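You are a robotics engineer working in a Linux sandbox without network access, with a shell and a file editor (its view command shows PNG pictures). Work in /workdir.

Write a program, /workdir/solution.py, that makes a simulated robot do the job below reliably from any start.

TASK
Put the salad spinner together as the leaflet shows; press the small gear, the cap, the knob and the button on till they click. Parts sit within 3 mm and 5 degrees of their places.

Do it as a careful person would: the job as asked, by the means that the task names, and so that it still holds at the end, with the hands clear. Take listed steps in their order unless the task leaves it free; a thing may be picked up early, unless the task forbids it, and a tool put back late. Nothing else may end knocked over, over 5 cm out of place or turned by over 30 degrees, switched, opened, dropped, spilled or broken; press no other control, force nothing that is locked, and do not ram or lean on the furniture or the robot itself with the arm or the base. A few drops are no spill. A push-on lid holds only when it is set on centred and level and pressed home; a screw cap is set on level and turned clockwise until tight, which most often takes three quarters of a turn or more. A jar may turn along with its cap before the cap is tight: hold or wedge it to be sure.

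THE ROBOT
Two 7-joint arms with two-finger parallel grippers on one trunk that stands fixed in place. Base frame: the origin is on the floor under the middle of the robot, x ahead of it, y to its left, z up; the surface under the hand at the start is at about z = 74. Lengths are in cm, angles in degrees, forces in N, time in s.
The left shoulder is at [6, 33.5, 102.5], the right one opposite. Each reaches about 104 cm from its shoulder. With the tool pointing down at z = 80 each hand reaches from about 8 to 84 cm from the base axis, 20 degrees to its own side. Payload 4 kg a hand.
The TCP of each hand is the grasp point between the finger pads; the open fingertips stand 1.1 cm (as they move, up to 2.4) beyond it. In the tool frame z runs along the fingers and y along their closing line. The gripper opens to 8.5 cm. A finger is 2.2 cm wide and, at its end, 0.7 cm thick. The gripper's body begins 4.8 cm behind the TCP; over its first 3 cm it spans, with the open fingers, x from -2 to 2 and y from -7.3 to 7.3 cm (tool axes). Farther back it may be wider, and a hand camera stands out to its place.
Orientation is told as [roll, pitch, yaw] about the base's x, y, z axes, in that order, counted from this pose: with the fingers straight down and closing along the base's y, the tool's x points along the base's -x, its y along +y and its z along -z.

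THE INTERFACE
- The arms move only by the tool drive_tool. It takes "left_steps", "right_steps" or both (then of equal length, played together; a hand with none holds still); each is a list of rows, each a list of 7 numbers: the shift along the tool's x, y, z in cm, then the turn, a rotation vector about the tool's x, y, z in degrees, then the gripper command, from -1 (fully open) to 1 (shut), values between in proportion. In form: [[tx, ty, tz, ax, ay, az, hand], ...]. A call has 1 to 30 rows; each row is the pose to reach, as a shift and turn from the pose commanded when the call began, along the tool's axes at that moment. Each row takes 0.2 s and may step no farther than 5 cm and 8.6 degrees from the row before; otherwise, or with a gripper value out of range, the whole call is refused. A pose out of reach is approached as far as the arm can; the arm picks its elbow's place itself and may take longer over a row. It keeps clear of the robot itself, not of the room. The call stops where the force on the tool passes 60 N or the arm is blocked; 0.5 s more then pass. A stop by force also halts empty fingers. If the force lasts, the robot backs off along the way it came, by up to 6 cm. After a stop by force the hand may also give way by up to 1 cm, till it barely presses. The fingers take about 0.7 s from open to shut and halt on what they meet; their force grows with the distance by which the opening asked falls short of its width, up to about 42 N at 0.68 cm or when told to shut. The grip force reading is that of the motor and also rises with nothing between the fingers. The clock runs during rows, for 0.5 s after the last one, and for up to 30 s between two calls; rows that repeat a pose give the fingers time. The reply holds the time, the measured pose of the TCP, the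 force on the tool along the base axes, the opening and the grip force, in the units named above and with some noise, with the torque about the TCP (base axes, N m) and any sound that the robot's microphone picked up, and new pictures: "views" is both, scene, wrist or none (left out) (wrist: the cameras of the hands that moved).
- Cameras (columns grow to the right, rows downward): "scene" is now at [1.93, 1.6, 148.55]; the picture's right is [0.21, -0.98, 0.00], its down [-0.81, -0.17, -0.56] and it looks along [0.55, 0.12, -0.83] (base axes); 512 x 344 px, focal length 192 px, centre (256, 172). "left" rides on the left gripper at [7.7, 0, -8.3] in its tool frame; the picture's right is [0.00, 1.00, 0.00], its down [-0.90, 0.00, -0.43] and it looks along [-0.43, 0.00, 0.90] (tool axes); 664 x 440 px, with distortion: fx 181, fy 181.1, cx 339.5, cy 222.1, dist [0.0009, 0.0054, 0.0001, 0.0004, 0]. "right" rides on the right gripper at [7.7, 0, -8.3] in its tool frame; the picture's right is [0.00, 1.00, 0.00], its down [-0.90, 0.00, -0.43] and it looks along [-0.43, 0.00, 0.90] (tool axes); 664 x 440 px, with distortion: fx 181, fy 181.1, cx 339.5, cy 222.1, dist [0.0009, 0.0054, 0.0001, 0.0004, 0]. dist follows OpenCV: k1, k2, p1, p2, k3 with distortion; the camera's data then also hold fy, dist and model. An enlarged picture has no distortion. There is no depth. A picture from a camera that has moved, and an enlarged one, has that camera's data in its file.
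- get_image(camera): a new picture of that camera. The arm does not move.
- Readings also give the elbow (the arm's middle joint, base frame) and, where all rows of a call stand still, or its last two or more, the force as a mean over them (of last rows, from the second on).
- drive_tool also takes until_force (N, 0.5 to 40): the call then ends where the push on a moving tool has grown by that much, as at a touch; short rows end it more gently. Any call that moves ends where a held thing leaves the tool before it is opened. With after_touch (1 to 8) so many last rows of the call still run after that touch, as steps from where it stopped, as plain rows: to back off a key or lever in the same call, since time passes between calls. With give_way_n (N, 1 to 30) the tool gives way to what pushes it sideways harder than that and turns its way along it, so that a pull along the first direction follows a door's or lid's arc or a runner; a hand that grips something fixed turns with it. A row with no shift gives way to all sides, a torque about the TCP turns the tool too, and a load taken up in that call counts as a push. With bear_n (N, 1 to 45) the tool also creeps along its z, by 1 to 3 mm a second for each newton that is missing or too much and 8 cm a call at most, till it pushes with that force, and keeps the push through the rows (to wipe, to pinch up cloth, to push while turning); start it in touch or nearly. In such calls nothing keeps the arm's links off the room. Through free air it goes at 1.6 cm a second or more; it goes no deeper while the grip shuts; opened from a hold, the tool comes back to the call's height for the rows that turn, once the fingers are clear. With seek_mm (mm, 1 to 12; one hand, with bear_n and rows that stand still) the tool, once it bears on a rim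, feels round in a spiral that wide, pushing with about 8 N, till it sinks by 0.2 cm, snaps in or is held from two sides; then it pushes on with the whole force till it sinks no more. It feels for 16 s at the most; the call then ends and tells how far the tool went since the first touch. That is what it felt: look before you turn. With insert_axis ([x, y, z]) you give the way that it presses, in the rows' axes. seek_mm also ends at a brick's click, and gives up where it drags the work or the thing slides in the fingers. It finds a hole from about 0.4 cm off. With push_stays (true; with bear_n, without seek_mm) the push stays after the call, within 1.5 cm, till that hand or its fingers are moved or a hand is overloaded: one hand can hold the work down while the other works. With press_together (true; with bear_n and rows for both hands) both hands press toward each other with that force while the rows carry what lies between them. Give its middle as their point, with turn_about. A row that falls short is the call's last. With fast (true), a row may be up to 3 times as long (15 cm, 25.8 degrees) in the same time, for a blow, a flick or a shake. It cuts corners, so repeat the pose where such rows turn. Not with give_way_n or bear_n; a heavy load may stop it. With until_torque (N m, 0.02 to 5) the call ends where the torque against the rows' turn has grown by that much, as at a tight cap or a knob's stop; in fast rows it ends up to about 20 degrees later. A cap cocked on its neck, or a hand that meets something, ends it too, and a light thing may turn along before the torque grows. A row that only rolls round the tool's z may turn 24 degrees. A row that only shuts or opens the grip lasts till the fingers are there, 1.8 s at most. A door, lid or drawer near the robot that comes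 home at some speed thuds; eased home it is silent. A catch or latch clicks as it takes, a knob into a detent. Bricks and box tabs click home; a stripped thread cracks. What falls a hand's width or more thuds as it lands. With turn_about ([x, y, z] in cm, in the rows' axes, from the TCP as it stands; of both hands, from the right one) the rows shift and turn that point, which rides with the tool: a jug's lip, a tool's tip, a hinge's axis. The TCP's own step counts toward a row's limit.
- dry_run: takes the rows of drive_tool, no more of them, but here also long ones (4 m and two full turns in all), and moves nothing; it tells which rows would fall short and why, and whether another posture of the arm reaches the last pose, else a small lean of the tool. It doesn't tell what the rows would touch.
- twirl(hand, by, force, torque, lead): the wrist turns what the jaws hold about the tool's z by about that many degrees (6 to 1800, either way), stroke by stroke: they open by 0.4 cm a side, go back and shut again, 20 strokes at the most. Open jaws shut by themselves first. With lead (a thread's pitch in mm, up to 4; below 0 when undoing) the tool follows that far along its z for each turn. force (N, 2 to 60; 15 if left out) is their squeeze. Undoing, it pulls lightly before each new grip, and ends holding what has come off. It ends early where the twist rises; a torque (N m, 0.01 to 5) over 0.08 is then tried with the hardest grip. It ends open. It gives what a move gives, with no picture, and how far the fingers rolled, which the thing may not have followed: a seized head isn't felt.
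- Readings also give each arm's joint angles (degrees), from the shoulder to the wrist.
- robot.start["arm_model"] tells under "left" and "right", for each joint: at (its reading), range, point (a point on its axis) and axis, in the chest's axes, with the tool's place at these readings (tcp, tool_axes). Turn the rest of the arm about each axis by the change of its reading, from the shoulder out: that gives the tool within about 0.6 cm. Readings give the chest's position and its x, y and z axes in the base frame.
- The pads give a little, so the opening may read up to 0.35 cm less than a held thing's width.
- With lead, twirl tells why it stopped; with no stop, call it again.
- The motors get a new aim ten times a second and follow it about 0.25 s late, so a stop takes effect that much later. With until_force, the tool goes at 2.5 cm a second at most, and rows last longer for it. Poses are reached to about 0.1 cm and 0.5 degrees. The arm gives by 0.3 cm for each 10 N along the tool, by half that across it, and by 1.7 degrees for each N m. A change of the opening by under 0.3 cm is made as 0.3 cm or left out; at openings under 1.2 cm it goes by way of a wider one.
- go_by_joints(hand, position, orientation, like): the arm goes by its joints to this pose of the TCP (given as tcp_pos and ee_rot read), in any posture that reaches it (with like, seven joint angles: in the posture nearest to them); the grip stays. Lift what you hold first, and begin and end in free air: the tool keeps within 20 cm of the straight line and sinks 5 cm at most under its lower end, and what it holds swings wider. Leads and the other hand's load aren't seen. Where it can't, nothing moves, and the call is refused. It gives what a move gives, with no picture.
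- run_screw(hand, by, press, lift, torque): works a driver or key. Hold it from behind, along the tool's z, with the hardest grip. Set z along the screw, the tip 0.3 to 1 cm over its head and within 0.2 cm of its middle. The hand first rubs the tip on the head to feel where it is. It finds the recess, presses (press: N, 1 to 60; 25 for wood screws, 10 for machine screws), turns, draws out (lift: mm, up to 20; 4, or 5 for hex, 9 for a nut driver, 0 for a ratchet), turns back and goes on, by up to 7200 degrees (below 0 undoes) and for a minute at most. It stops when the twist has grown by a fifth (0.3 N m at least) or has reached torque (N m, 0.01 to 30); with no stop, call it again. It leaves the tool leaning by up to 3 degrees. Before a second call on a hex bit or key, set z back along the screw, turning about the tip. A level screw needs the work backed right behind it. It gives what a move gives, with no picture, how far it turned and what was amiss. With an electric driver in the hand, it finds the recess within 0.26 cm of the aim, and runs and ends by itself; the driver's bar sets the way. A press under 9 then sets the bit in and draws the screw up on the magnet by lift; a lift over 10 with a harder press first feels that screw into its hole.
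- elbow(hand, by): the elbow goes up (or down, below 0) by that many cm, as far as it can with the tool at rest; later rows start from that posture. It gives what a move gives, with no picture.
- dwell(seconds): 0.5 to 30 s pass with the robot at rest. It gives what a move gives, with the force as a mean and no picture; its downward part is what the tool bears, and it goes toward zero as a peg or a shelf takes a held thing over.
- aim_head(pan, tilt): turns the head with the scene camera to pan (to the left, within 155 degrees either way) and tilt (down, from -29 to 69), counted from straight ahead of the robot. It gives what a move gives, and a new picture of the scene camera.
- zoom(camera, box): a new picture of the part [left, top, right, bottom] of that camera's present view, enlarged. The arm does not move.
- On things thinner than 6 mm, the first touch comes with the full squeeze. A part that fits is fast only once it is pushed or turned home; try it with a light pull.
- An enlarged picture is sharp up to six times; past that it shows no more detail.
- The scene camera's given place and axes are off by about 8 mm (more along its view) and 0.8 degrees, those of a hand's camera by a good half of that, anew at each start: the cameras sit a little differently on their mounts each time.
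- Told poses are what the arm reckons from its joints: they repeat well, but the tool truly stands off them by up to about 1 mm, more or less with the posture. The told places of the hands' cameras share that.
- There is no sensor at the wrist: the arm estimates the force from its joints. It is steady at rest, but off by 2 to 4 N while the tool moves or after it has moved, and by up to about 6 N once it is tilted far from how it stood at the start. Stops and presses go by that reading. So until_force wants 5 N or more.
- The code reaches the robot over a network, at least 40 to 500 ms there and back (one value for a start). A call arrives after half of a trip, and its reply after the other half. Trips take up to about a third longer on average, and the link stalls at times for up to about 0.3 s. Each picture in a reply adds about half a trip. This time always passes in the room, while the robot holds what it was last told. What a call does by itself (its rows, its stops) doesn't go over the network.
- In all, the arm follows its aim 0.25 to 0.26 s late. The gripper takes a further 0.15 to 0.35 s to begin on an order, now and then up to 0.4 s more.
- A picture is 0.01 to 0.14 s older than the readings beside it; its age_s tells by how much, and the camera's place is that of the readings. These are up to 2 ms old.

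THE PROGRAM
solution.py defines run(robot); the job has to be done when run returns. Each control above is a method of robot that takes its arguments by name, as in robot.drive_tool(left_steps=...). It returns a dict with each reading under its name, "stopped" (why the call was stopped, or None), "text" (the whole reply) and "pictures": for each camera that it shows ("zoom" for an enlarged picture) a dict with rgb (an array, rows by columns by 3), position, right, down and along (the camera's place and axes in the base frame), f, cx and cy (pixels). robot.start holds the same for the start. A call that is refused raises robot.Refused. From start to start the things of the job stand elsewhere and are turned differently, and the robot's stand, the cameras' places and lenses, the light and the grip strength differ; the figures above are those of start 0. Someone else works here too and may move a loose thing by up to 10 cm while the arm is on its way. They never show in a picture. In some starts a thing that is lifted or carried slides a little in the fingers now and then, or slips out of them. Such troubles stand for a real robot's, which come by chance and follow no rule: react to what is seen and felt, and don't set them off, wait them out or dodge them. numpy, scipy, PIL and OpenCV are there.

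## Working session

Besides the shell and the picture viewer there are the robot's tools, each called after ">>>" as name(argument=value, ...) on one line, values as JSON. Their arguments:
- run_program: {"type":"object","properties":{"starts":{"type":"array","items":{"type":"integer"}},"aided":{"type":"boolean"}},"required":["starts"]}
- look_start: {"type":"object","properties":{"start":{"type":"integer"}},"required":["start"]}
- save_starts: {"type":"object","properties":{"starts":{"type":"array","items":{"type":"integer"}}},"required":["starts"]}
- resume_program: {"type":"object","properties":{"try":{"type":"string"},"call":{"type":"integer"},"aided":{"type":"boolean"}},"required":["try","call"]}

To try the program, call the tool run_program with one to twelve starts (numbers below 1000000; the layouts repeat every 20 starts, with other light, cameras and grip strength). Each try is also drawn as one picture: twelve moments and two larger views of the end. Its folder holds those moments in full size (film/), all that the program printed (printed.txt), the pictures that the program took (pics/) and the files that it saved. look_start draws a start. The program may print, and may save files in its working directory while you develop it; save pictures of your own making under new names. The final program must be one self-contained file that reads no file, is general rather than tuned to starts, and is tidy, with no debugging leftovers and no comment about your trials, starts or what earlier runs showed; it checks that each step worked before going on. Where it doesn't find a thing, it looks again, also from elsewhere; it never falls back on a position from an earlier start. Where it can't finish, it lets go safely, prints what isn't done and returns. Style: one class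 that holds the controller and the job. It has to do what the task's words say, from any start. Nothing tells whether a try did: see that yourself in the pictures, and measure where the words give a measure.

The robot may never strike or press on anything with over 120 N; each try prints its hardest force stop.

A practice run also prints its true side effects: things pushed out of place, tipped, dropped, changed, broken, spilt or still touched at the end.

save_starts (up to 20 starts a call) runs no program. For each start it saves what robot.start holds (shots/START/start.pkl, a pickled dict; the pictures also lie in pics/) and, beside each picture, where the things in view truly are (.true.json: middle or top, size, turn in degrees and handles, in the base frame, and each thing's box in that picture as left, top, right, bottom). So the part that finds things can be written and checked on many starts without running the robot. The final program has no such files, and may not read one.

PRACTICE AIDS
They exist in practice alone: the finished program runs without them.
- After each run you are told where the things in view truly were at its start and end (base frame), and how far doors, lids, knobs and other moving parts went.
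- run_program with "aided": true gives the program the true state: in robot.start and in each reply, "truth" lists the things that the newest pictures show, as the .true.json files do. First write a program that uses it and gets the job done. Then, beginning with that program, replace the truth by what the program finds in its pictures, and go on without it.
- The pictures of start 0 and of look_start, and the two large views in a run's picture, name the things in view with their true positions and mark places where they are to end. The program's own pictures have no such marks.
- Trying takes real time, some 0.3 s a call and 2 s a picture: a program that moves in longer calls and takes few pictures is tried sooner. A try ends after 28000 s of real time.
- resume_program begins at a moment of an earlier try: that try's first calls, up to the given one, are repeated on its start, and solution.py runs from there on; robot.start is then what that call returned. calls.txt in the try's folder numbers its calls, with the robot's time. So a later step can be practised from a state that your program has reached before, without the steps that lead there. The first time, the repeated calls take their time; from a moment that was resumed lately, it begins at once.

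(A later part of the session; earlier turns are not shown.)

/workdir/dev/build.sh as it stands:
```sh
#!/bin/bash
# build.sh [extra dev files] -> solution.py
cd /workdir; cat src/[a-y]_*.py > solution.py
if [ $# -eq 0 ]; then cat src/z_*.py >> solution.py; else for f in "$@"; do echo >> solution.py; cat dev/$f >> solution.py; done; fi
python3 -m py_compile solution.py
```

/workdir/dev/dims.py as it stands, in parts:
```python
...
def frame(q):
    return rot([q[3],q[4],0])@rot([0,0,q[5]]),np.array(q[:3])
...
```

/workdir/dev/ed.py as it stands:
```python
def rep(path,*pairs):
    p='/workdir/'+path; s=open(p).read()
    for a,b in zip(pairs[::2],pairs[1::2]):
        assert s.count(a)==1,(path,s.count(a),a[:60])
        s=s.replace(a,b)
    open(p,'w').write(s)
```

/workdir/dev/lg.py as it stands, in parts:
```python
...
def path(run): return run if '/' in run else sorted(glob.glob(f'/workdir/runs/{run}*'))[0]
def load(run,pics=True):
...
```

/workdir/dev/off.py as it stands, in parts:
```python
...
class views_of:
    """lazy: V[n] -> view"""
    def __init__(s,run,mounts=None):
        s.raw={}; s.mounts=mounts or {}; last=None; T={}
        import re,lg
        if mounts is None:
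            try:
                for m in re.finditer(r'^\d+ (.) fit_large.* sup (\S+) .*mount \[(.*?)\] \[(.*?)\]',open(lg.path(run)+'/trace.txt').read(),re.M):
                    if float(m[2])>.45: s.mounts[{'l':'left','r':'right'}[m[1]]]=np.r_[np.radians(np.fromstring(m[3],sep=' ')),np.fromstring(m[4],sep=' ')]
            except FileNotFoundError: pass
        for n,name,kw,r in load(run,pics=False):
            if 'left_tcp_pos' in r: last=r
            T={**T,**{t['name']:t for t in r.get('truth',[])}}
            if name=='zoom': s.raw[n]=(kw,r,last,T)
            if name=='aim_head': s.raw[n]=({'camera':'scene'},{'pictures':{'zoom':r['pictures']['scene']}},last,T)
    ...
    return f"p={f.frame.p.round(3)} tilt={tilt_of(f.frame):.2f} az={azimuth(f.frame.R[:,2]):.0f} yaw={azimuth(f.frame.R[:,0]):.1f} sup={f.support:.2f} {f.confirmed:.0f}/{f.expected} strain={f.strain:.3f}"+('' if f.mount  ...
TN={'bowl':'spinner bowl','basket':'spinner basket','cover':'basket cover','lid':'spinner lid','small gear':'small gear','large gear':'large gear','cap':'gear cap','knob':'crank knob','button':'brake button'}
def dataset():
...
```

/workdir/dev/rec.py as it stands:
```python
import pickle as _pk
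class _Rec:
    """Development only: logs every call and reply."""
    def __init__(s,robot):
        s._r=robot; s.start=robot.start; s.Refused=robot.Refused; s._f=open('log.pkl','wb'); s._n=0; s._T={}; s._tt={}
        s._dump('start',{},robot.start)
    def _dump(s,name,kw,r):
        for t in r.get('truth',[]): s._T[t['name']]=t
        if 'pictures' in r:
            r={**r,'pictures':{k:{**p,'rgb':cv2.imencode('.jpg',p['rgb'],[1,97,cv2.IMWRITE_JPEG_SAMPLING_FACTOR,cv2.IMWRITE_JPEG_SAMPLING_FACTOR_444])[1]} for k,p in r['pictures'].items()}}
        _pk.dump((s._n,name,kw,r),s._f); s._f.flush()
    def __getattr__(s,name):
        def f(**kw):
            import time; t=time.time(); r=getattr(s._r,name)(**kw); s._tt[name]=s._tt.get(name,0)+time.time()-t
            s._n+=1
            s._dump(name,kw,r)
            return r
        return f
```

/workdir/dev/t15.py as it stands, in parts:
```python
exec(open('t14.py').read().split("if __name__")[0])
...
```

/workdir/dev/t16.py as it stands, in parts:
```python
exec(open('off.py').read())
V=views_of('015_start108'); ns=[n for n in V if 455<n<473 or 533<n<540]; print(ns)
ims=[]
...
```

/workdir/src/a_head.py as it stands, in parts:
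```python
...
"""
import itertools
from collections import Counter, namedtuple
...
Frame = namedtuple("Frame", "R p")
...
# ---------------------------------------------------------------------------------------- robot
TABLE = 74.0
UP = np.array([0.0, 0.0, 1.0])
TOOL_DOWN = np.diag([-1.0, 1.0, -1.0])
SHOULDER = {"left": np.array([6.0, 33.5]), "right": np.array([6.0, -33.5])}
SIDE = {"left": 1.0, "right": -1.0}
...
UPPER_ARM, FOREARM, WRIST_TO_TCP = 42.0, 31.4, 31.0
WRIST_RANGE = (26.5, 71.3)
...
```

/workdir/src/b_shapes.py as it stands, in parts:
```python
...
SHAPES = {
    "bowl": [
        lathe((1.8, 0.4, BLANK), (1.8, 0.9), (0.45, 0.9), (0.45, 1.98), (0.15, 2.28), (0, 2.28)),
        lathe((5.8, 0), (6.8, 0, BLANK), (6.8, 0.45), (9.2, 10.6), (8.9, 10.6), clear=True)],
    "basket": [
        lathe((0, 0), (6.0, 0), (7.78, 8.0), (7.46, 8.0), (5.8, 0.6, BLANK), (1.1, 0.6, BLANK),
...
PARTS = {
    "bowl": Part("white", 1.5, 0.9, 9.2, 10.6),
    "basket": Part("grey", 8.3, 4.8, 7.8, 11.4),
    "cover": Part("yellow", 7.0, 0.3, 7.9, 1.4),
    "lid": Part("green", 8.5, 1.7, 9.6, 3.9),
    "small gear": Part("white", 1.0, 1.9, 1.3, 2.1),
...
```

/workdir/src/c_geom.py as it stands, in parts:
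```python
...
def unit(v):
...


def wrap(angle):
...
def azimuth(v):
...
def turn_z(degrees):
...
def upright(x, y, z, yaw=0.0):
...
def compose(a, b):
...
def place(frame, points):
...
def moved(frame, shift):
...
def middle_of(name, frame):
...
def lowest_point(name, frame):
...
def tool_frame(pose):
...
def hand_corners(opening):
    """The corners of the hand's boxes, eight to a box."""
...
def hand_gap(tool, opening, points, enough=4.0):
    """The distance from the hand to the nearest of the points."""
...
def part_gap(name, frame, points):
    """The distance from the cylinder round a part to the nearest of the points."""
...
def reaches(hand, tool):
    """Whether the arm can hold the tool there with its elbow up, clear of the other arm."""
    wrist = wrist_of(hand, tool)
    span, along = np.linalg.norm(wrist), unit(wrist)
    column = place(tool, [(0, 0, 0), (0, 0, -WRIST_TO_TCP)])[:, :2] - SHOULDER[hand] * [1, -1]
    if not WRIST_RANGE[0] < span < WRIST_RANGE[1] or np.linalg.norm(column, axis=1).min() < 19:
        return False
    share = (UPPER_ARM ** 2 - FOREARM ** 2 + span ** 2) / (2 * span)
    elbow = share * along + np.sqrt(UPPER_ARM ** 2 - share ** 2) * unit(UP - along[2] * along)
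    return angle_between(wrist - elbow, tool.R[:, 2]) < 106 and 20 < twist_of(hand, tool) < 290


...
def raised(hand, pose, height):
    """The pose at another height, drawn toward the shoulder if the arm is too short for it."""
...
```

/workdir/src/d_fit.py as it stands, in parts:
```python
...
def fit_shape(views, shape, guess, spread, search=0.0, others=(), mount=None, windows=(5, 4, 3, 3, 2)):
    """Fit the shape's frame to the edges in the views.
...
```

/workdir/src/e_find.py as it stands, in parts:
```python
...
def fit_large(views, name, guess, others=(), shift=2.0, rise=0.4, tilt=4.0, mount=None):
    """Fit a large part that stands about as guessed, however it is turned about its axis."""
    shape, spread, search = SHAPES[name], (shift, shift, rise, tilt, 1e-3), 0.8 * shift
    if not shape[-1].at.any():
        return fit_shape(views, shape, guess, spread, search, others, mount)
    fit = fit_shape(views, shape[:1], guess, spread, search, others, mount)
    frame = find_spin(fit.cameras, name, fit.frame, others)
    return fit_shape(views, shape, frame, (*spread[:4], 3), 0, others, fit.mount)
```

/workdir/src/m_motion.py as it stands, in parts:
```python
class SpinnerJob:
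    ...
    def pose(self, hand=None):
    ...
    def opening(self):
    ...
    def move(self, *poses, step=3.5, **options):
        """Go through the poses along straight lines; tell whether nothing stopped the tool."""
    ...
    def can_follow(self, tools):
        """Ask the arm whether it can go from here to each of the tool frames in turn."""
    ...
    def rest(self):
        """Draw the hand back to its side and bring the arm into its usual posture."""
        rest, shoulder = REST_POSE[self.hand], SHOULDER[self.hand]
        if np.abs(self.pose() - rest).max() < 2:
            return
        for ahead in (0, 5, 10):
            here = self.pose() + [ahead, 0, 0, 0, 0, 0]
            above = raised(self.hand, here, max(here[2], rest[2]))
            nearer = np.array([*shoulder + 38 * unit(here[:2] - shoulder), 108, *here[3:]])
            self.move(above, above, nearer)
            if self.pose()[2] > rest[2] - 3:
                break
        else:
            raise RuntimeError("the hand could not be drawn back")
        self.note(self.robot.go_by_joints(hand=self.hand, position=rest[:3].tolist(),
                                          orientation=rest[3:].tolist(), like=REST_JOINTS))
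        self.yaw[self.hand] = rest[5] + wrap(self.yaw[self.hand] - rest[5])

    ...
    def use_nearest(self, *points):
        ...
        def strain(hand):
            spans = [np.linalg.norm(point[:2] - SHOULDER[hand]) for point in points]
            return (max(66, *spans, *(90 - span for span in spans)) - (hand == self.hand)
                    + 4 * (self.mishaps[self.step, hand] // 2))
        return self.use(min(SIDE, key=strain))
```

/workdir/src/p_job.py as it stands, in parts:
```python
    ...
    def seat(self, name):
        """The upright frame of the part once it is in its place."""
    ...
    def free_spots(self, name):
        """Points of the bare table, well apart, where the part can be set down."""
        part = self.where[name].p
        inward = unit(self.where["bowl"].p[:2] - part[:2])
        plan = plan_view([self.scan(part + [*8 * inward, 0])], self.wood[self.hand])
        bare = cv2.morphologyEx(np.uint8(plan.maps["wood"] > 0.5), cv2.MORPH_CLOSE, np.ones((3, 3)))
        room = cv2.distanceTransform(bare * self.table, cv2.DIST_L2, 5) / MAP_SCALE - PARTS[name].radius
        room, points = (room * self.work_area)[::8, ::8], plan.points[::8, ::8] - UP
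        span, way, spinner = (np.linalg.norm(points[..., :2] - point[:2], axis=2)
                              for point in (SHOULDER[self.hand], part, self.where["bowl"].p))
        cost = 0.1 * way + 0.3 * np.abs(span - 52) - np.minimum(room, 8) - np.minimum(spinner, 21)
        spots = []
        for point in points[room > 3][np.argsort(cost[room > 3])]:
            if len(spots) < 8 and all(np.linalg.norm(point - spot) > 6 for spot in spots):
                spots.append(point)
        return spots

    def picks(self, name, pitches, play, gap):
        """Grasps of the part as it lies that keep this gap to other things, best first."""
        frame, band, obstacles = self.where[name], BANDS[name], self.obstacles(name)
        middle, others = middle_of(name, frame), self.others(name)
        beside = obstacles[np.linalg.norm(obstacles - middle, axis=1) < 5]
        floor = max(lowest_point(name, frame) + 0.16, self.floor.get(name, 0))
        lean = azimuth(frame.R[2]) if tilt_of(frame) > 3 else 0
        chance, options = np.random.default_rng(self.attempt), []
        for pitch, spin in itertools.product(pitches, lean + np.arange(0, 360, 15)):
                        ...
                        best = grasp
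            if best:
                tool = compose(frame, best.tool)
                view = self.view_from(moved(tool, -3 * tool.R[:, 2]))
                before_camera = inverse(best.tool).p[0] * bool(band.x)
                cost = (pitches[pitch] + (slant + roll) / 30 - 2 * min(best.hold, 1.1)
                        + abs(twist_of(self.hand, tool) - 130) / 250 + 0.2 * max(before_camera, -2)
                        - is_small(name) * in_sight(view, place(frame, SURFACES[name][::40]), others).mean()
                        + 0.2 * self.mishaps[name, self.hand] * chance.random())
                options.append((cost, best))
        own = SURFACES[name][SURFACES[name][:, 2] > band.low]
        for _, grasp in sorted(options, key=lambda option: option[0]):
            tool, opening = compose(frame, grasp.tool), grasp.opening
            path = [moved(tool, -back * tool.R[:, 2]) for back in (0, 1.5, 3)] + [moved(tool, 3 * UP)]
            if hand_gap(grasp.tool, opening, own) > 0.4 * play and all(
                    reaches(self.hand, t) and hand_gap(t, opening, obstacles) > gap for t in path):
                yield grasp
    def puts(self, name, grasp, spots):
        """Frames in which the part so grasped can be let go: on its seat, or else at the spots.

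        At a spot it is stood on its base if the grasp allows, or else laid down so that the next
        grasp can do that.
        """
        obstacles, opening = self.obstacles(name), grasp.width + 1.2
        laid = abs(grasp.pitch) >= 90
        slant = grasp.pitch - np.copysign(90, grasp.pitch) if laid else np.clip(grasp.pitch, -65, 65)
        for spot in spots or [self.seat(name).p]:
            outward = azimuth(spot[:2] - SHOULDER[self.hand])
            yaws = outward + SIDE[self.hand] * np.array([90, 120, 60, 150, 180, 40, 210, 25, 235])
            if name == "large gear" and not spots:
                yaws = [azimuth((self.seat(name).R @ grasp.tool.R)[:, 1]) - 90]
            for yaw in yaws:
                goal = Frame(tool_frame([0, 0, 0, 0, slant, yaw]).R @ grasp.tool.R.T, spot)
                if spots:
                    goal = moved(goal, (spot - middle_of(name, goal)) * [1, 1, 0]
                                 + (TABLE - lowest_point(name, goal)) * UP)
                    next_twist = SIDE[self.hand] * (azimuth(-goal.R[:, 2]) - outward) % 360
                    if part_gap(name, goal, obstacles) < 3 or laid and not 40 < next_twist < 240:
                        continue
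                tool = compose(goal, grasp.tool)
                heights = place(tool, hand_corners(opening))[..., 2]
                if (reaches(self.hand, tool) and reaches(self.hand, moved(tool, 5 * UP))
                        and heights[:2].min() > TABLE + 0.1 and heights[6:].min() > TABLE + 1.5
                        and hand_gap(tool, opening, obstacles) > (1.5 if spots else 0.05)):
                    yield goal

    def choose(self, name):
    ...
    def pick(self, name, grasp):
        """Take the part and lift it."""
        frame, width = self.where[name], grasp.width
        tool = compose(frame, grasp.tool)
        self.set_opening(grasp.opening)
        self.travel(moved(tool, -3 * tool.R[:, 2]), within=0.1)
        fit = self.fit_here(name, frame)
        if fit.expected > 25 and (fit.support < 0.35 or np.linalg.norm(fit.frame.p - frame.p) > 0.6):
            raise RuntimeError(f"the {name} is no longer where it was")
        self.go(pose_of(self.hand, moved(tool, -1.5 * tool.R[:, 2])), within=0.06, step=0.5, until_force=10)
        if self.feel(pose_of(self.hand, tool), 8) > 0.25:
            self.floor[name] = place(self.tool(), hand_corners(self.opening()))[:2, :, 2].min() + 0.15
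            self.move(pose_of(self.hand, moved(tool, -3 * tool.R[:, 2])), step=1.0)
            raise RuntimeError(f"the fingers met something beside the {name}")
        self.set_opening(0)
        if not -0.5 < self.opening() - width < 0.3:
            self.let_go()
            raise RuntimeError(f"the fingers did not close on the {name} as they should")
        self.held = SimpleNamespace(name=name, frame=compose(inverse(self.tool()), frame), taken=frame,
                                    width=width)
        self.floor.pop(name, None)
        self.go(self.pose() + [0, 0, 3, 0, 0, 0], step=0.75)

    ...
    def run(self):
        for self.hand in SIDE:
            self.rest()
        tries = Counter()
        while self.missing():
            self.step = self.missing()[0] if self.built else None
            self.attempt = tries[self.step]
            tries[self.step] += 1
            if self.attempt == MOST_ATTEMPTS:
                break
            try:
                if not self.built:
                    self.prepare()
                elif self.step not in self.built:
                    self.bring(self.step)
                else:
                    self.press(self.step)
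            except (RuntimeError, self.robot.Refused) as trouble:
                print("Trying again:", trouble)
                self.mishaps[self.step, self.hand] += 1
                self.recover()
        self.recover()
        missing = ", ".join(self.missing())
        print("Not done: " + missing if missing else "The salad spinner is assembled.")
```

View /workdir/pics/m.png

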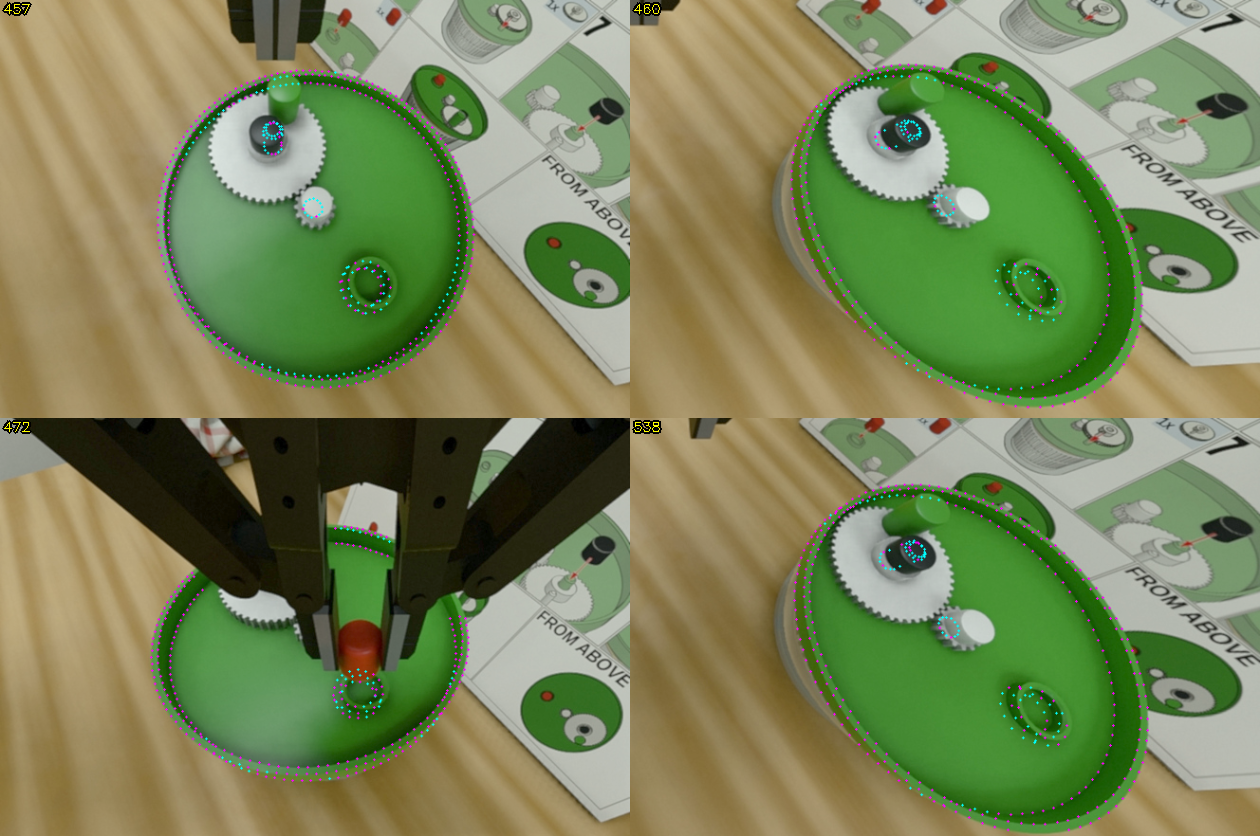

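```bash
cd /workdir; python3 - <<'E'
import sys; sys.path.insert(0,'dev')
from ed import rep
rep('src/e_find.py','''    return fit_shape(views, shape, frame, (*spread[:4], 3), 0, others, fit.mount)''',
'''    starts = [Frame(frame.R @ turn_z(spin), frame.p) for spin in (0, -2.5, 2.5, -5, 5)]
    return max((fit_shape(views, shape, start, (*spread[:4], 3), 0, others, fit.mount)
                for start in starts), key=merit)''')
rep('src/c_geom.py','''    column = place(tool, [(0, 0, 0), (0, 0, -WRIST_TO_TCP)])[:, :2] - SHOULDER[hand] * [1, -1]
    if not WRIST_RANGE[0] < span < WRIST_RANGE[1] or np.linalg.norm(column, axis=1).min() < 19:
        return False
''','''    column = place(tool, [(0, 0, 0), (0, 0, -WRIST_TO_TCP)])[:, :2] - SHOULDER[hand] * [1, -1]
    if (not WRIST_RANGE[0] < span < WRIST_RANGE[1] or np.hypot(*wrist[:2]) < 24
            or np.linalg.norm(column, axis=1).min() < 19):
        return False
''')
rep('src/m_motion.py','''            here = self.pose() + [ahead, 0, 0, 0, 0, 0]
            above = raised(self.hand, here, max(here[2], rest[2]))
            nearer = np.array([*shoulder + 38 * unit(here[:2] - shoulder), 108, *here[3:]])
            self.move(above, above, nearer)
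''','''            here = self.pose() + [ahead, 0, 0, 0, 0, 0]
            above = raised(self.hand, here * [1, 1, 1, 0, 0, 1], max(here[2], rest[2]))
            nearer = np.array([*shoulder + 38 * unit(here[:2] - shoulder), 108, *above[3:]])
            self.move(raised(self.hand, here, min(here[2] + 12, above[2])), above, above, nearer)
''',
'+ 4 * (self.mishaps[self.step, hand] // 2))','+ 3 * int(self.mishaps[self.step, hand]))')
rep('src/p_job.py','''        for spot in spots or [self.seat(name).p]:
            outward = azimuth(spot[:2] - SHOULDER[self.hand])
            yaws = outward + SIDE[self.hand] * np.array([90, 120, 60, 150, 180, 40, 210, 25, 235])
            if name == "large gear" and not spots:
                yaws = [azimuth((self.seat(name).R @ grasp.tool.R)[:, 1]) - 90]
            for yaw in yaws:
                goal = Frame(tool_frame([0, 0, 0, 0, slant, yaw]).R @ grasp.tool.R.T, spot)
                if spots:
                    goal = moved(goal, (spot - middle_of(name, goal)) * [1, 1, 0]
                                 + (TABLE - lowest_point(name, goal)) * UP)
                    next_twist = SIDE[self.hand] * (azimuth(-goal.R[:, 2]) - outward) % 360
                    if part_gap(name, goal, obstacles) < 3 or laid and not 40 < next_twist < 240:
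                        continue
                tool = compose(goal, grasp.tool)
                heights = place(tool, hand_corners(opening))[..., 2]
                if (reaches(self.hand, tool) and reaches(self.hand, moved(tool, 5 * UP))
                        and heights[:2].min() > TABLE + 0.1 and heights[6:].min() > TABLE + 1.5
                        and hand_gap(tool, opening, obstacles) > (1.5 if spots else 0.05)):
                    yield goal
''','''        keyed = name == "large gear" and not spots
        twists = [0] if keyed else [90, 120, 60, 150, 180, 40, 210] + [25, 235] * (not spots)
        places = spots or [self.seat(name).p]
        for i, j in sorted(np.ndindex(len(places), len(twists)), key=sum):
            outward = azimuth(places[i][:2] - SHOULDER[self.hand])
            R = tool_frame([0, 0, 0, 0, slant, outward + SIDE[self.hand] * twists[j]]).R
            goal = self.seat(name) if keyed else Frame(R @ grasp.tool.R.T, places[i])
            if spots:
                goal = moved(goal, (places[i] - middle_of(name, goal)) * [1, 1, 0]
                             + (TABLE - lowest_point(name, goal)) * UP)
                next_twist = SIDE[self.hand] * (azimuth(-goal.R[:, 2]) - outward) % 360
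                if part_gap(name, goal, obstacles) < 3 or laid and not 40 < next_twist < 240:
                    continue
            tool = compose(goal, grasp.tool)
            heights = place(tool, hand_corners(opening))[..., 2]
            if (reaches(self.hand, tool) and reaches(self.hand, moved(tool, 5 * UP))
                    and heights[:2].min() > TABLE + 0.1 and heights[6:].min() > TABLE + 1.5
                    and hand_gap(tool, opening, obstacles) > (1.5 if spots else 0.05)):
                yield goal
''',
'''        spots = []
        for pitches in (direct, standing, lying):
            if pitches is standing:
                spots = self.free_spots(name)
                if not spots:
                    break
            costs = {sign * pitch: cost for pitch, cost in pitches.items() for sign in (1, -1)}
            plans = ((grasp, goal) for play, gap in ((0.6, 0.8), (0.6, 0.3), (0.3, 0.25), (0.25, 0.02))
                     for grasp in self.picks(name, costs, play, gap)
                     for goal in itertools.islice(self.puts(name, grasp, spots), 2))
            for grasp, goal in itertools.islice(plans, 20):
                if self.can_follow([compose(frame, grasp.tool) for frame in (self.where[name], goal)]):
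                    return grasp, goal, not spots
        raise''','''        roomy, tight = ((0.6, 0.8), (0.6, 0.3)), ((0.4, 0.2), (0.35, 0.02))
        free_spots = functools.cache(self.free_spots)
        for clearances, pitches in itertools.product((roomy, tight), (direct, standing, lying)):
            spots = [] if pitches is direct else free_spots(name)
            if pitches is not direct and not spots:
                continue
            costs = {sign * pitch: cost for pitch, cost in pitches.items() for sign in (1, -1)}
            plans = ((grasp, goal) for play, gap in clearances
                     for grasp in self.picks(name, costs, play, gap)
                     for goal in itertools.islice(self.puts(name, grasp, spots), 2))
            for grasp, goal in itertools.islice(plans, 20):
                if self.can_follow([compose(frame, grasp.tool) for frame in (self.where[name], goal)]):
                    return grasp, goal, pitches is direct
        self.mishaps[self.step, self.hand] += 3
        raise''',
'+ 0.2 * self.mishaps[name, self.hand] * chance.random())','+ 0.5 * min(self.mishaps[name, self.hand], 3) * chance.random())',
'''            self.floor[name] = place(self.tool(), hand_corners(self.opening()))[:2, :, 2].min() + 0.15
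''','''            tips = place(self.tool(), hand_corners(self.opening()))[:2, :, 2].min()
            if tips < TABLE + BOARD_THICKNESS + 0.3:
                self.floor[name] = TABLE + BOARD_THICKNESS + 0.16
''',
'''                self.mishaps[self.step, self.hand] += 1
''','''                slipped = self.held and self.opening() < 0.4
                self.mishaps[self.step, self.hand] += 0.3 if slipped else 1
''')
rep('src/a_head.py','import itertools','import functools\nimport itertools','TABLE = 74.0\n','TABLE = 74.0\nBOARD_THICKNESS = 0.7\n')
E
python3 --version; cd dev; cat > t19.py <<'E'
exec(open('off.py').read())
import re,lg
for run in ('015_start108','015_start111','015_start107','015_start113','015_start101','015_start102','015_start119'):
    V=views_of(run); ns=list(V); out=[]
    for m in re.finditer(r'^(\d+) . fit_large lid \[(.*?)\] t\S+ y(\S+)',open(lg.path(run)+'/trace.txt').read(),re.M):
        n=int(m[1]); p=np.fromstring(m[2],sep=' ')
        if p[2]<80: continue
        i=ns.index(n); vs=[V[ns[i-1]],V[n]]; T=vs[1].truth; lid=upright(*p,T['spinner lid']['yaw']); oth=[]
        for k in ('small gear','large gear','cap','knob'):
            t=T[TN[k]]; c=np.array(t['centre'])
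            if c[2]>84: oth.append((SHAPES[k],upright(*(c+(p-T['spinner lid']['centre'])*[1,1,0]-UP*PARTS[k].height/2),t['yaw'])))
        f=fit_large(vs,'lid',lid,oth,shift=.15,rise=.2,tilt=1)
        out.append(f"{len(oth)}:{wrap(float(m[3])-T['spinner lid']['yaw']):.0f}>{wrap(azimuth(f.frame.R[:,0])-T['spinner lid']['yaw']):.1f}")
    print(run,out)
E
timeout 550 python3 t19.py; python3 - <<'E'
import lg,numpy as np
last=None
for n,name,kw,r in lg.load('015_start113',pics=False)[:70]:
    if 'left_tcp_pos' in r: L=r
    for t in r.get('truth',[]):
        if t['name']=='spinner bowl':
            if last is None or np.abs(np.array(t['centre'])-last).max()>.3: print(n,t['centre'],L['left_tcp_pos'],L['left_force'])
            last=t['centre']
E
```

```text
Python 3.13.15
015_start108 ['0:0>-0.1', '1:0>-0.1', '4:-4>-0.1', '4:0>0.1', '4:4>-0.0', '4:0>-0.0']
015_start111 ['0:0>0.3', '1:0>0.3', '4:0>0.0']
015_start107 ['0:0>-0.3', '1:0>-0.5', '4:0>0.5']
015_start113 ['0:0>0.1', '1:0>0.0', '4:0>0.1']
015_start101 ['0:0>0.3', '1:0>0.3', '4:0>-0.2']
015_start102 ['0:0>-0.1', '1:0>-0.1', '4:-4>0.2']
015_start119 ['0:0>-0.1', '1:0>-0.3', '4:3>-0.3']
0 [51.6, 22.5, 79.3] [49.19, 38.9, 111.94] [0.0, 0.0, 0.0]
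40 [49.5, 20.5, 79.3] [38.55, 33.33, 88.66] [1.6, -0.2, -2.3]
41 [47.2, 18.4, 79.3] [38.55, 33.33, 88.66] [1.6, -0.2, -2.3]
42 [45.1, 16.5, 79.3] [34.58, 48.24, 88.34] [1.7, -2.1, -1.8]
```

```bash
cd /workdir; dev/build.sh rec.py dbg.py; cd dev; timeout 300 python3 t15.py
```

```text
Traceback (most recent call last):
  File "/workdir/dev/t15.py", line 10, in <module>
    g,goal,seat=j.choose(name); T=compose(W[name],g.tool)
                ~~~~~~~~^^^^^^
  File "<string>", line 1396, in choose
AttributeError: 'F' object has no attribute 'step'
```

>>> run_program(starts=[105,119,103,109,112,114,116,117], aided=true)

```text
start 105: the program ran to its end; ended at 959 s after 458 calls; force stops 0; side effects: none; picture: runs/016_start105/film.png
truly, at the start (base frame, cm): spinner bowl middle [54.0, -3.9, 79.3], turned -104.0 degrees; spinner basket middle [38.7, 19.2, 79.7], turned -89.0 degrees; basket cover middle [59.8, 19.8, 74.7], turned -89.0 degrees; spinner lid middle [68.5, -38.6, 75.9], turned -107.0 degrees; large gear middle [41.6, -43.5, 75.8], turned -147.0 degrees; small gear middle [46.9, -18.5, 75.4], turned -108.0 degrees; gear cap middle [40.1, -18.4, 75.2], turned -146.0 degrees; crank knob middle [32.9, -21.7, 75.0], turned 180.0 degrees; brake button middle [46.4, -29.6, 75.8], turned -165.0 degrees; prep board middle [40.9, -31.6, 74.3], turned -88.0 degrees; spinner leaflet middle [82.0, -0.4, 87.3], turned -87.0 degrees
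truly, at the end (base frame, cm): spinner bowl middle [54.1, -3.8, 79.3], turned -104.0 degrees; spinner basket middle [54.2, -3.7, 80.7], turned -142.0 degrees; basket cover middle [54.1, -3.7, 83.8], turned -157.0 degrees; spinner lid middle [54.2, -3.8, 85.8], turned 62.0 degrees; large gear middle [56.6, 0.7, 86.1], turned 2.0 degrees; small gear middle [54.2, -3.7, 86.0], turned -10.0 degrees; gear cap middle [56.5, 0.6, 87.6], turned -79.0 degrees; crank knob middle [59.2, 0.8, 87.5], turned 1.0 degrees; brake button middle [51.5, -8.6, 86.1], turned -106.0 degrees; prep board middle [40.9, -31.6, 74.3], turned -88.0 degrees; checked tea towel middle [71.7, 48.5, 76.4], its own corners [[75.4, 43.5, 74.1], [59.6, 50.3, 74.1], [64.2, 41.8, 74.1], [90.3, 55.0, 74.1]], 17% lying open
Trying again: the fingers met something beside the knob
The salad spinner is assembled.

start 119: the program ran to its end; ended at 884 s after 447 calls; force stops 0; side effects: none; picture: runs/016_start119/film.png
truly, at the start (base frame, cm): spinner bowl middle [43.2, 4.8, 79.3], turned 12.0 degrees; spinner basket middle [30.8, 34.3, 79.7], turned 18.0 degrees; basket cover middle [50.4, 29.9, 74.7], turned -90.0 degrees; spinner lid middle [58.6, -28.7, 75.9], turned -66.0 degrees; large gear middle [31.1, -27.7, 75.8], turned 90.0 degrees; small gear middle [22.4, -28.1, 75.4], turned 61.0 degrees; gear cap middle [33.6, -12.6, 75.4], turned -27.0 degrees; crank knob middle [31.2, -17.5, 75.7], turned -62.0 degrees; brake button middle [36.1, -16.8, 75.8], turned -20.0 degrees; prep board middle [29.8, -22.9, 74.3], turned -91.0 degrees; spinner leaflet middle [72.5, 7.1, 87.3], turned -86.0 degrees
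truly, at the end (base frame, cm): spinner bowl middle [43.3, 4.9, 79.3], turned 12.0 degrees; spinner basket middle [43.3, 4.9, 80.7], turned -64.0 degrees; basket cover middle [43.4, 4.9, 83.8], turned -157.0 degrees; spinner lid middle [43.2, 4.9, 85.8], turned 76.0 degrees; large gear middle [44.4, 9.8, 86.1], turned 16.0 degrees; small gear middle [43.3, 4.9, 86.0], turned -130.0 degrees; gear cap middle [44.4, 9.8, 87.6], turned 52.0 degrees; crank knob middle [47.0, 10.6, 87.5], turned 33.0 degrees; brake button middle [41.9, -0.4, 86.1], turned 37.0 degrees; checked tea towel middle [61.7, 58.5, 76.4], its own corners [[65.3, 53.5, 74.1], [49.6, 60.3, 74.1], [54.2, 51.8, 74.1], [80.3, 65.0, 74.1]], 17% lying open
Trying again: there is no way to take the small gear
The salad spinner is assembled.

start 103: the program ran to its end; ended at 2400 s after 1148 calls; force stops 0; side effects: none; picture: runs/016_start103/film.png
truly, at the start (base frame, cm): spinner bowl middle [57.7, -5.3, 79.3], turned -86.0 degrees; spinner basket middle [44.0, 20.3, 79.7], turned 36.0 degrees; basket cover middle [65.7, 17.6, 74.7], turned -91.0 degrees; spinner lid middle [62.7, -29.9, 75.9], turned -92.0 degrees; large gear middle [43.9, -37.8, 75.8], turned -84.0 degrees; small gear middle [37.4, -30.0, 75.7], turned 108.0 degrees; gear cap middle [37.1, -40.9, 75.1], turned -140.0 degrees; crank knob middle [48.6, -26.6, 75.7], turned -2.0 degrees; brake button middle [42.8, -28.0, 75.8], turned -107.0 degrees; prep board middle [43.1, -30.8, 74.3], turned -84.0 degrees; spinner leaflet middle [86.0, -5.6, 87.3], turned -91.0 degrees
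truly, at the end (base frame, cm): spinner bowl middle [57.6, -5.6, 79.3], turned -140.0 degrees; spinner basket middle [58.1, -6.7, 82.1], turned -11.0 degrees; basket cover middle [58.2, -6.5, 85.2], turned -171.0 degrees; spinner lid middle [58.1, -6.4, 87.0], turned 64.0 degrees; large gear middle [60.3, -1.8, 87.0], turned 4.0 degrees; small gear middle [58.2, -6.3, 87.4], turned 169.0 degrees; gear cap middle [22.5, 6.3, 5.3], turned 168.0 degrees; crank knob middle [48.6, -26.8, 75.7], turned -88.0 degrees; brake button middle [42.8, -28.0, 75.8], turned -107.0 degrees; prep board middle [43.1, -30.8, 74.3], turned -84.0 degrees; checked tea towel middle [76.7, 48.5, 76.4], its own corners [[80.4, 43.5, 74.1], [64.6, 50.3, 74.1], [69.2, 41.8, 74.1], [95.3, 55.0, 74.1]], 17% lying open
Trying again: a move was stopped: stopped in row 5 (left hand): the held thing left the tool; the commanded pose is now the measured one
Trying again: a move was stopped: stopped in row 10 (right hand): the held thing left the tool; the commanded pose is now the measured one
Trying again: the cap was not found
Trying again: there is no way to take the cap
Trying again: there is no way to take the cap
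Trying again: there is no way to take the cap
Trying again: the cap was not found
Trying again: the cap was not found
Trying again: the cap was not found
Trying again: the cap was not found
Trying again: a move was stopped: stopped in row 5 (left hand): the force on the tool changed by as much as was asked; the commanded pose now lies on the row's line, as far along as the tool got
Trying again: the cap was not found
Trying again: the cap was not found
Trying again: the cap was not found
Trying again: the cap was not found
Not done: cap, knob, button

start 109: the program ran to its end; ended at 890 s after 456 calls; force stops 0; side effects: none; picture: runs/016_start109/film.png
truly, at the start (base frame, cm): spinner bowl middle [49.5, 12.7, 79.3], turned -88.0 degrees; spinner basket middle [34.8, 38.0, 79.7], turned 86.0 degrees; basket cover middle [52.9, 35.0, 74.7], turned -179.0 degrees; spinner lid middle [55.2, -15.1, 75.9], turned -85.0 degrees; large gear middle [34.4, -22.5, 75.8], turned -170.0 degrees; small gear middle [39.7, -3.0, 75.0], turned -89.0 degrees; gear cap middle [35.7, -15.3, 75.4], turned 171.0 degrees; crank knob middle [41.2, -12.0, 75.4], turned 63.0 degrees; brake button middle [30.8, -5.9, 75.8], turned -176.0 degrees; spinner leaflet middle [77.6, 18.1, 87.3], turned -92.0 degrees; prep board middle [34.2, -18.1, 74.3], turned -87.0 degrees
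truly, at the end (base frame, cm): spinner bowl middle [49.6, 12.7, 79.3], turned -88.0 degrees; spinner basket middle [49.6, 12.7, 80.7], turned 1.0 degrees; basket cover middle [49.7, 12.6, 83.8], turned 110.0 degrees; spinner lid middle [49.6, 12.6, 85.8], turned 76.0 degrees; large gear middle [50.8, 17.5, 86.1], turned 17.0 degrees; small gear middle [49.6, 12.7, 86.0], turned -58.0 degrees; gear cap middle [50.7, 17.5, 87.6], turned -110.0 degrees; crank knob middle [53.3, 18.3, 87.5], turned 95.0 degrees; brake button middle [48.3, 7.3, 86.1], turned 166.0 degrees; checked tea towel middle [66.7, 63.5, 76.4], its own corners [[70.4, 58.4, 74.1], [54.6, 65.2, 74.1], [59.3, 56.8, 74.1], [85.3, 69.9, 74.1]], 17% lying open
The salad spinner is assembled.

start 112: the program ran to its end; ended at 772 s after 418 calls; force stops 0; side effects: none; picture: runs/016_start112/film.png
truly, at the start (base frame, cm): spinner bowl middle [46.9, 12.3, 79.3], turned -75.0 degrees; spinner basket middle [35.5, 36.3, 79.7], turned 103.0 degrees; basket cover middle [57.0, 36.7, 74.7], turned -84.0 degrees; spinner lid middle [54.8, -24.2, 75.9], turned -97.0 degrees; large gear middle [37.4, -27.5, 75.8], turned 3.0 degrees; small gear middle [28.4, -7.8, 75.4], turned 19.0 degrees; gear cap middle [29.2, -11.8, 75.4], turned -55.0 degrees; crank knob middle [44.9, -20.4, 75.0], turned 166.0 degrees; brake button middle [36.6, -15.9, 75.8], turned -179.0 degrees; prep board middle [34.4, -21.0, 74.3], turned -90.0 degrees; spinner leaflet middle [77.5, 5.0, 87.3], turned -90.0 degrees
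truly, at the end (base frame, cm): spinner bowl middle [47.0, 12.3, 79.3], turned -75.0 degrees; spinner basket middle [47.0, 12.4, 80.7], turned 31.0 degrees; basket cover middle [47.0, 12.3, 83.8], turned -156.0 degrees; spinner lid middle [46.9, 12.4, 85.8], turned 79.0 degrees; large gear middle [47.9, 17.3, 86.1], turned 27.0 degrees; small gear middle [47.0, 12.4, 86.0], turned 34.0 degrees; gear cap middle [47.8, 17.3, 87.6], turned 25.0 degrees; crank knob middle [50.2, 18.5, 87.5], turned 123.0 degrees; brake button middle [45.9, 7.0, 86.1], turned -169.0 degrees; checked tea towel middle [66.7, 58.5, 76.4], its own corners [[70.3, 53.5, 74.1], [54.6, 60.3, 74.1], [59.2, 51.8, 74.1], [85.3, 65.0, 74.1]], 17% lying open
The salad spinner is assembled.

start 114: the program ran to its end; ended at 903 s after 471 calls; force stops 0; side effects: none; picture: runs/016_start114/film.png
truly, at the start (base frame, cm): spinner bowl middle [48.1, 5.6, 79.3], turned -105.0 degrees; spinner basket middle [37.3, 33.8, 79.7], turned 122.0 degrees; basket cover middle [62.0, 35.0, 74.7], turned 110.0 degrees; spinner lid middle [55.2, -19.0, 75.9], turned -92.0 degrees; large gear middle [33.1, -29.6, 75.8], turned -46.0 degrees; small gear middle [40.7, -15.1, 75.7], turned 146.0 degrees; gear cap middle [31.1, -7.9, 75.1], turned -1.0 degrees; crank knob middle [37.5, -9.9, 75.7], turned -167.0 degrees; brake button middle [26.0, -15.0, 75.0], turned 82.0 degrees; prep board middle [34.5, -21.5, 74.3], turned -90.0 degrees; spinner leaflet middle [77.8, 1.8, 87.3], turned -89.0 degrees
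truly, at the end (base frame, cm): spinner bowl middle [48.2, 5.7, 79.3], turned -105.0 degrees; spinner basket middle [48.3, 5.8, 80.7], turned 44.0 degrees; basket cover middle [48.3, 5.8, 83.8], turned 31.0 degrees; spinner lid middle [48.3, 5.7, 85.8], turned 72.0 degrees; large gear middle [49.8, 10.5, 86.1], turned 12.0 degrees; small gear middle [48.3, 5.8, 86.0], turned -156.0 degrees; gear cap middle [49.8, 10.4, 87.6], turned 75.0 degrees; crank knob middle [52.4, 11.0, 87.5], turned 40.0 degrees; brake button middle [46.6, 0.5, 86.1], turned 156.0 degrees; checked tea towel middle [66.7, 58.5, 76.4], its own corners [[70.3, 53.5, 74.1], [54.6, 60.3, 74.1], [59.2, 51.8, 74.1], [85.3, 65.0, 74.1]], 17% lying open
The salad spinner is assembled.

start 116: the program ran to its end; ended at 852 s after 450 calls; force stops 0; side effects: none; picture: runs/016_start116/film.png
truly, at the start (base frame, cm): spinner bowl middle [46.4, 15.7, 79.3], turned -61.0 degrees; spinner basket middle [28.8, 44.8, 79.7], turned 136.0 degrees; basket cover middle [50.6, 38.8, 74.7], turned -84.0 degrees; spinner lid middle [49.3, -10.2, 75.9], turned -93.0 degrees; large gear middle [32.9, -23.3, 75.8], turned -72.0 degrees; small gear middle [34.8, -3.3, 75.7], turned 100.0 degrees; gear cap middle [27.2, 1.9, 75.1], turned -177.0 degrees; crank knob middle [38.1, -7.0, 75.0], turned 23.0 degrees; brake button middle [20.9, -6.5, 75.0], turned -92.0 degrees; prep board middle [29.5, -11.5, 74.3], turned -90.0 degrees; spinner leaflet middle [72.5, 15.0, 87.3], turned -90.0 degrees
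truly, at the end (base frame, cm): spinner bowl middle [38.1, 20.4, 79.3], turned -61.0 degrees; spinner basket middle [38.2, 20.4, 80.7], turned 54.0 degrees; basket cover middle [38.2, 20.3, 83.8], turned -150.0 degrees; spinner lid middle [38.2, 20.4, 85.8], turned -111.0 degrees; large gear middle [36.5, 15.7, 86.1], turned -171.0 degrees; small gear middle [38.2, 20.4, 86.0], turned 75.0 degrees; gear cap middle [36.4, 15.7, 87.6], turned 154.0 degrees; crank knob middle [33.9, 15.3, 87.5], turned -79.0 degrees; brake button middle [40.2, 25.5, 86.1], turned -23.0 degrees; checked tea towel middle [61.7, 68.5, 76.4], its own corners [[65.3, 63.5, 74.1], [49.6, 70.3, 74.1], [54.2, 61.8, 74.1], [80.3, 75.0, 74.1]], 17% lying open
The salad spinner is assembled.

start 117: the program ran to its end; ended at 807 s after 440 calls; force stops 0; side effects: none; picture: runs/016_start117/film.png
truly, at the start (base frame, cm): spinner bowl middle [59.8, 15.3, 79.3], turned -95.0 degrees; spinner basket middle [44.5, 45.0, 79.7], turned -45.0 degrees; basket cover middle [71.7, 46.7, 74.7], turned -91.0 degrees; spinner lid middle [65.7, -7.7, 75.9], turned -93.0 degrees; large gear middle [47.6, -19.6, 75.8], turned 75.0 degrees; small gear middle [49.2, -5.9, 75.7], turned 147.0 degrees; gear cap middle [39.3, -0.9, 75.1], turned 72.0 degrees; crank knob middle [44.9, -7.0, 75.7], turned -169.0 degrees; brake button middle [50.5, 1.4, 75.1], turned 110.0 degrees; prep board middle [44.3, -14.2, 74.3], turned -91.0 degrees
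truly, at the end (base frame, cm): spinner bowl middle [59.8, 15.3, 79.3], turned -94.0 degrees; spinner basket middle [59.8, 15.3, 80.7], turned -123.0 degrees; basket cover middle [59.8, 15.3, 83.8], turned -154.0 degrees; spinner lid middle [59.9, 15.2, 85.8], turned -123.0 degrees; large gear middle [57.2, 11.1, 86.1], turned 176.0 degrees; small gear middle [59.8, 15.3, 86.0], turned 174.0 degrees; gear cap middle [57.1, 11.1, 87.6], turned 18.0 degrees; crank knob middle [54.5, 11.3, 87.5], turned -80.0 degrees; brake button middle [62.9, 19.8, 86.1], turned 97.0 degrees; checked tea towel middle [76.7, 68.5, 76.4], its own corners [[80.4, 63.4, 74.1], [64.6, 70.2, 74.1], [69.3, 61.8, 74.1], [95.3, 74.9, 74.1]], 17% lying open
The salad spinner is assembled.
```

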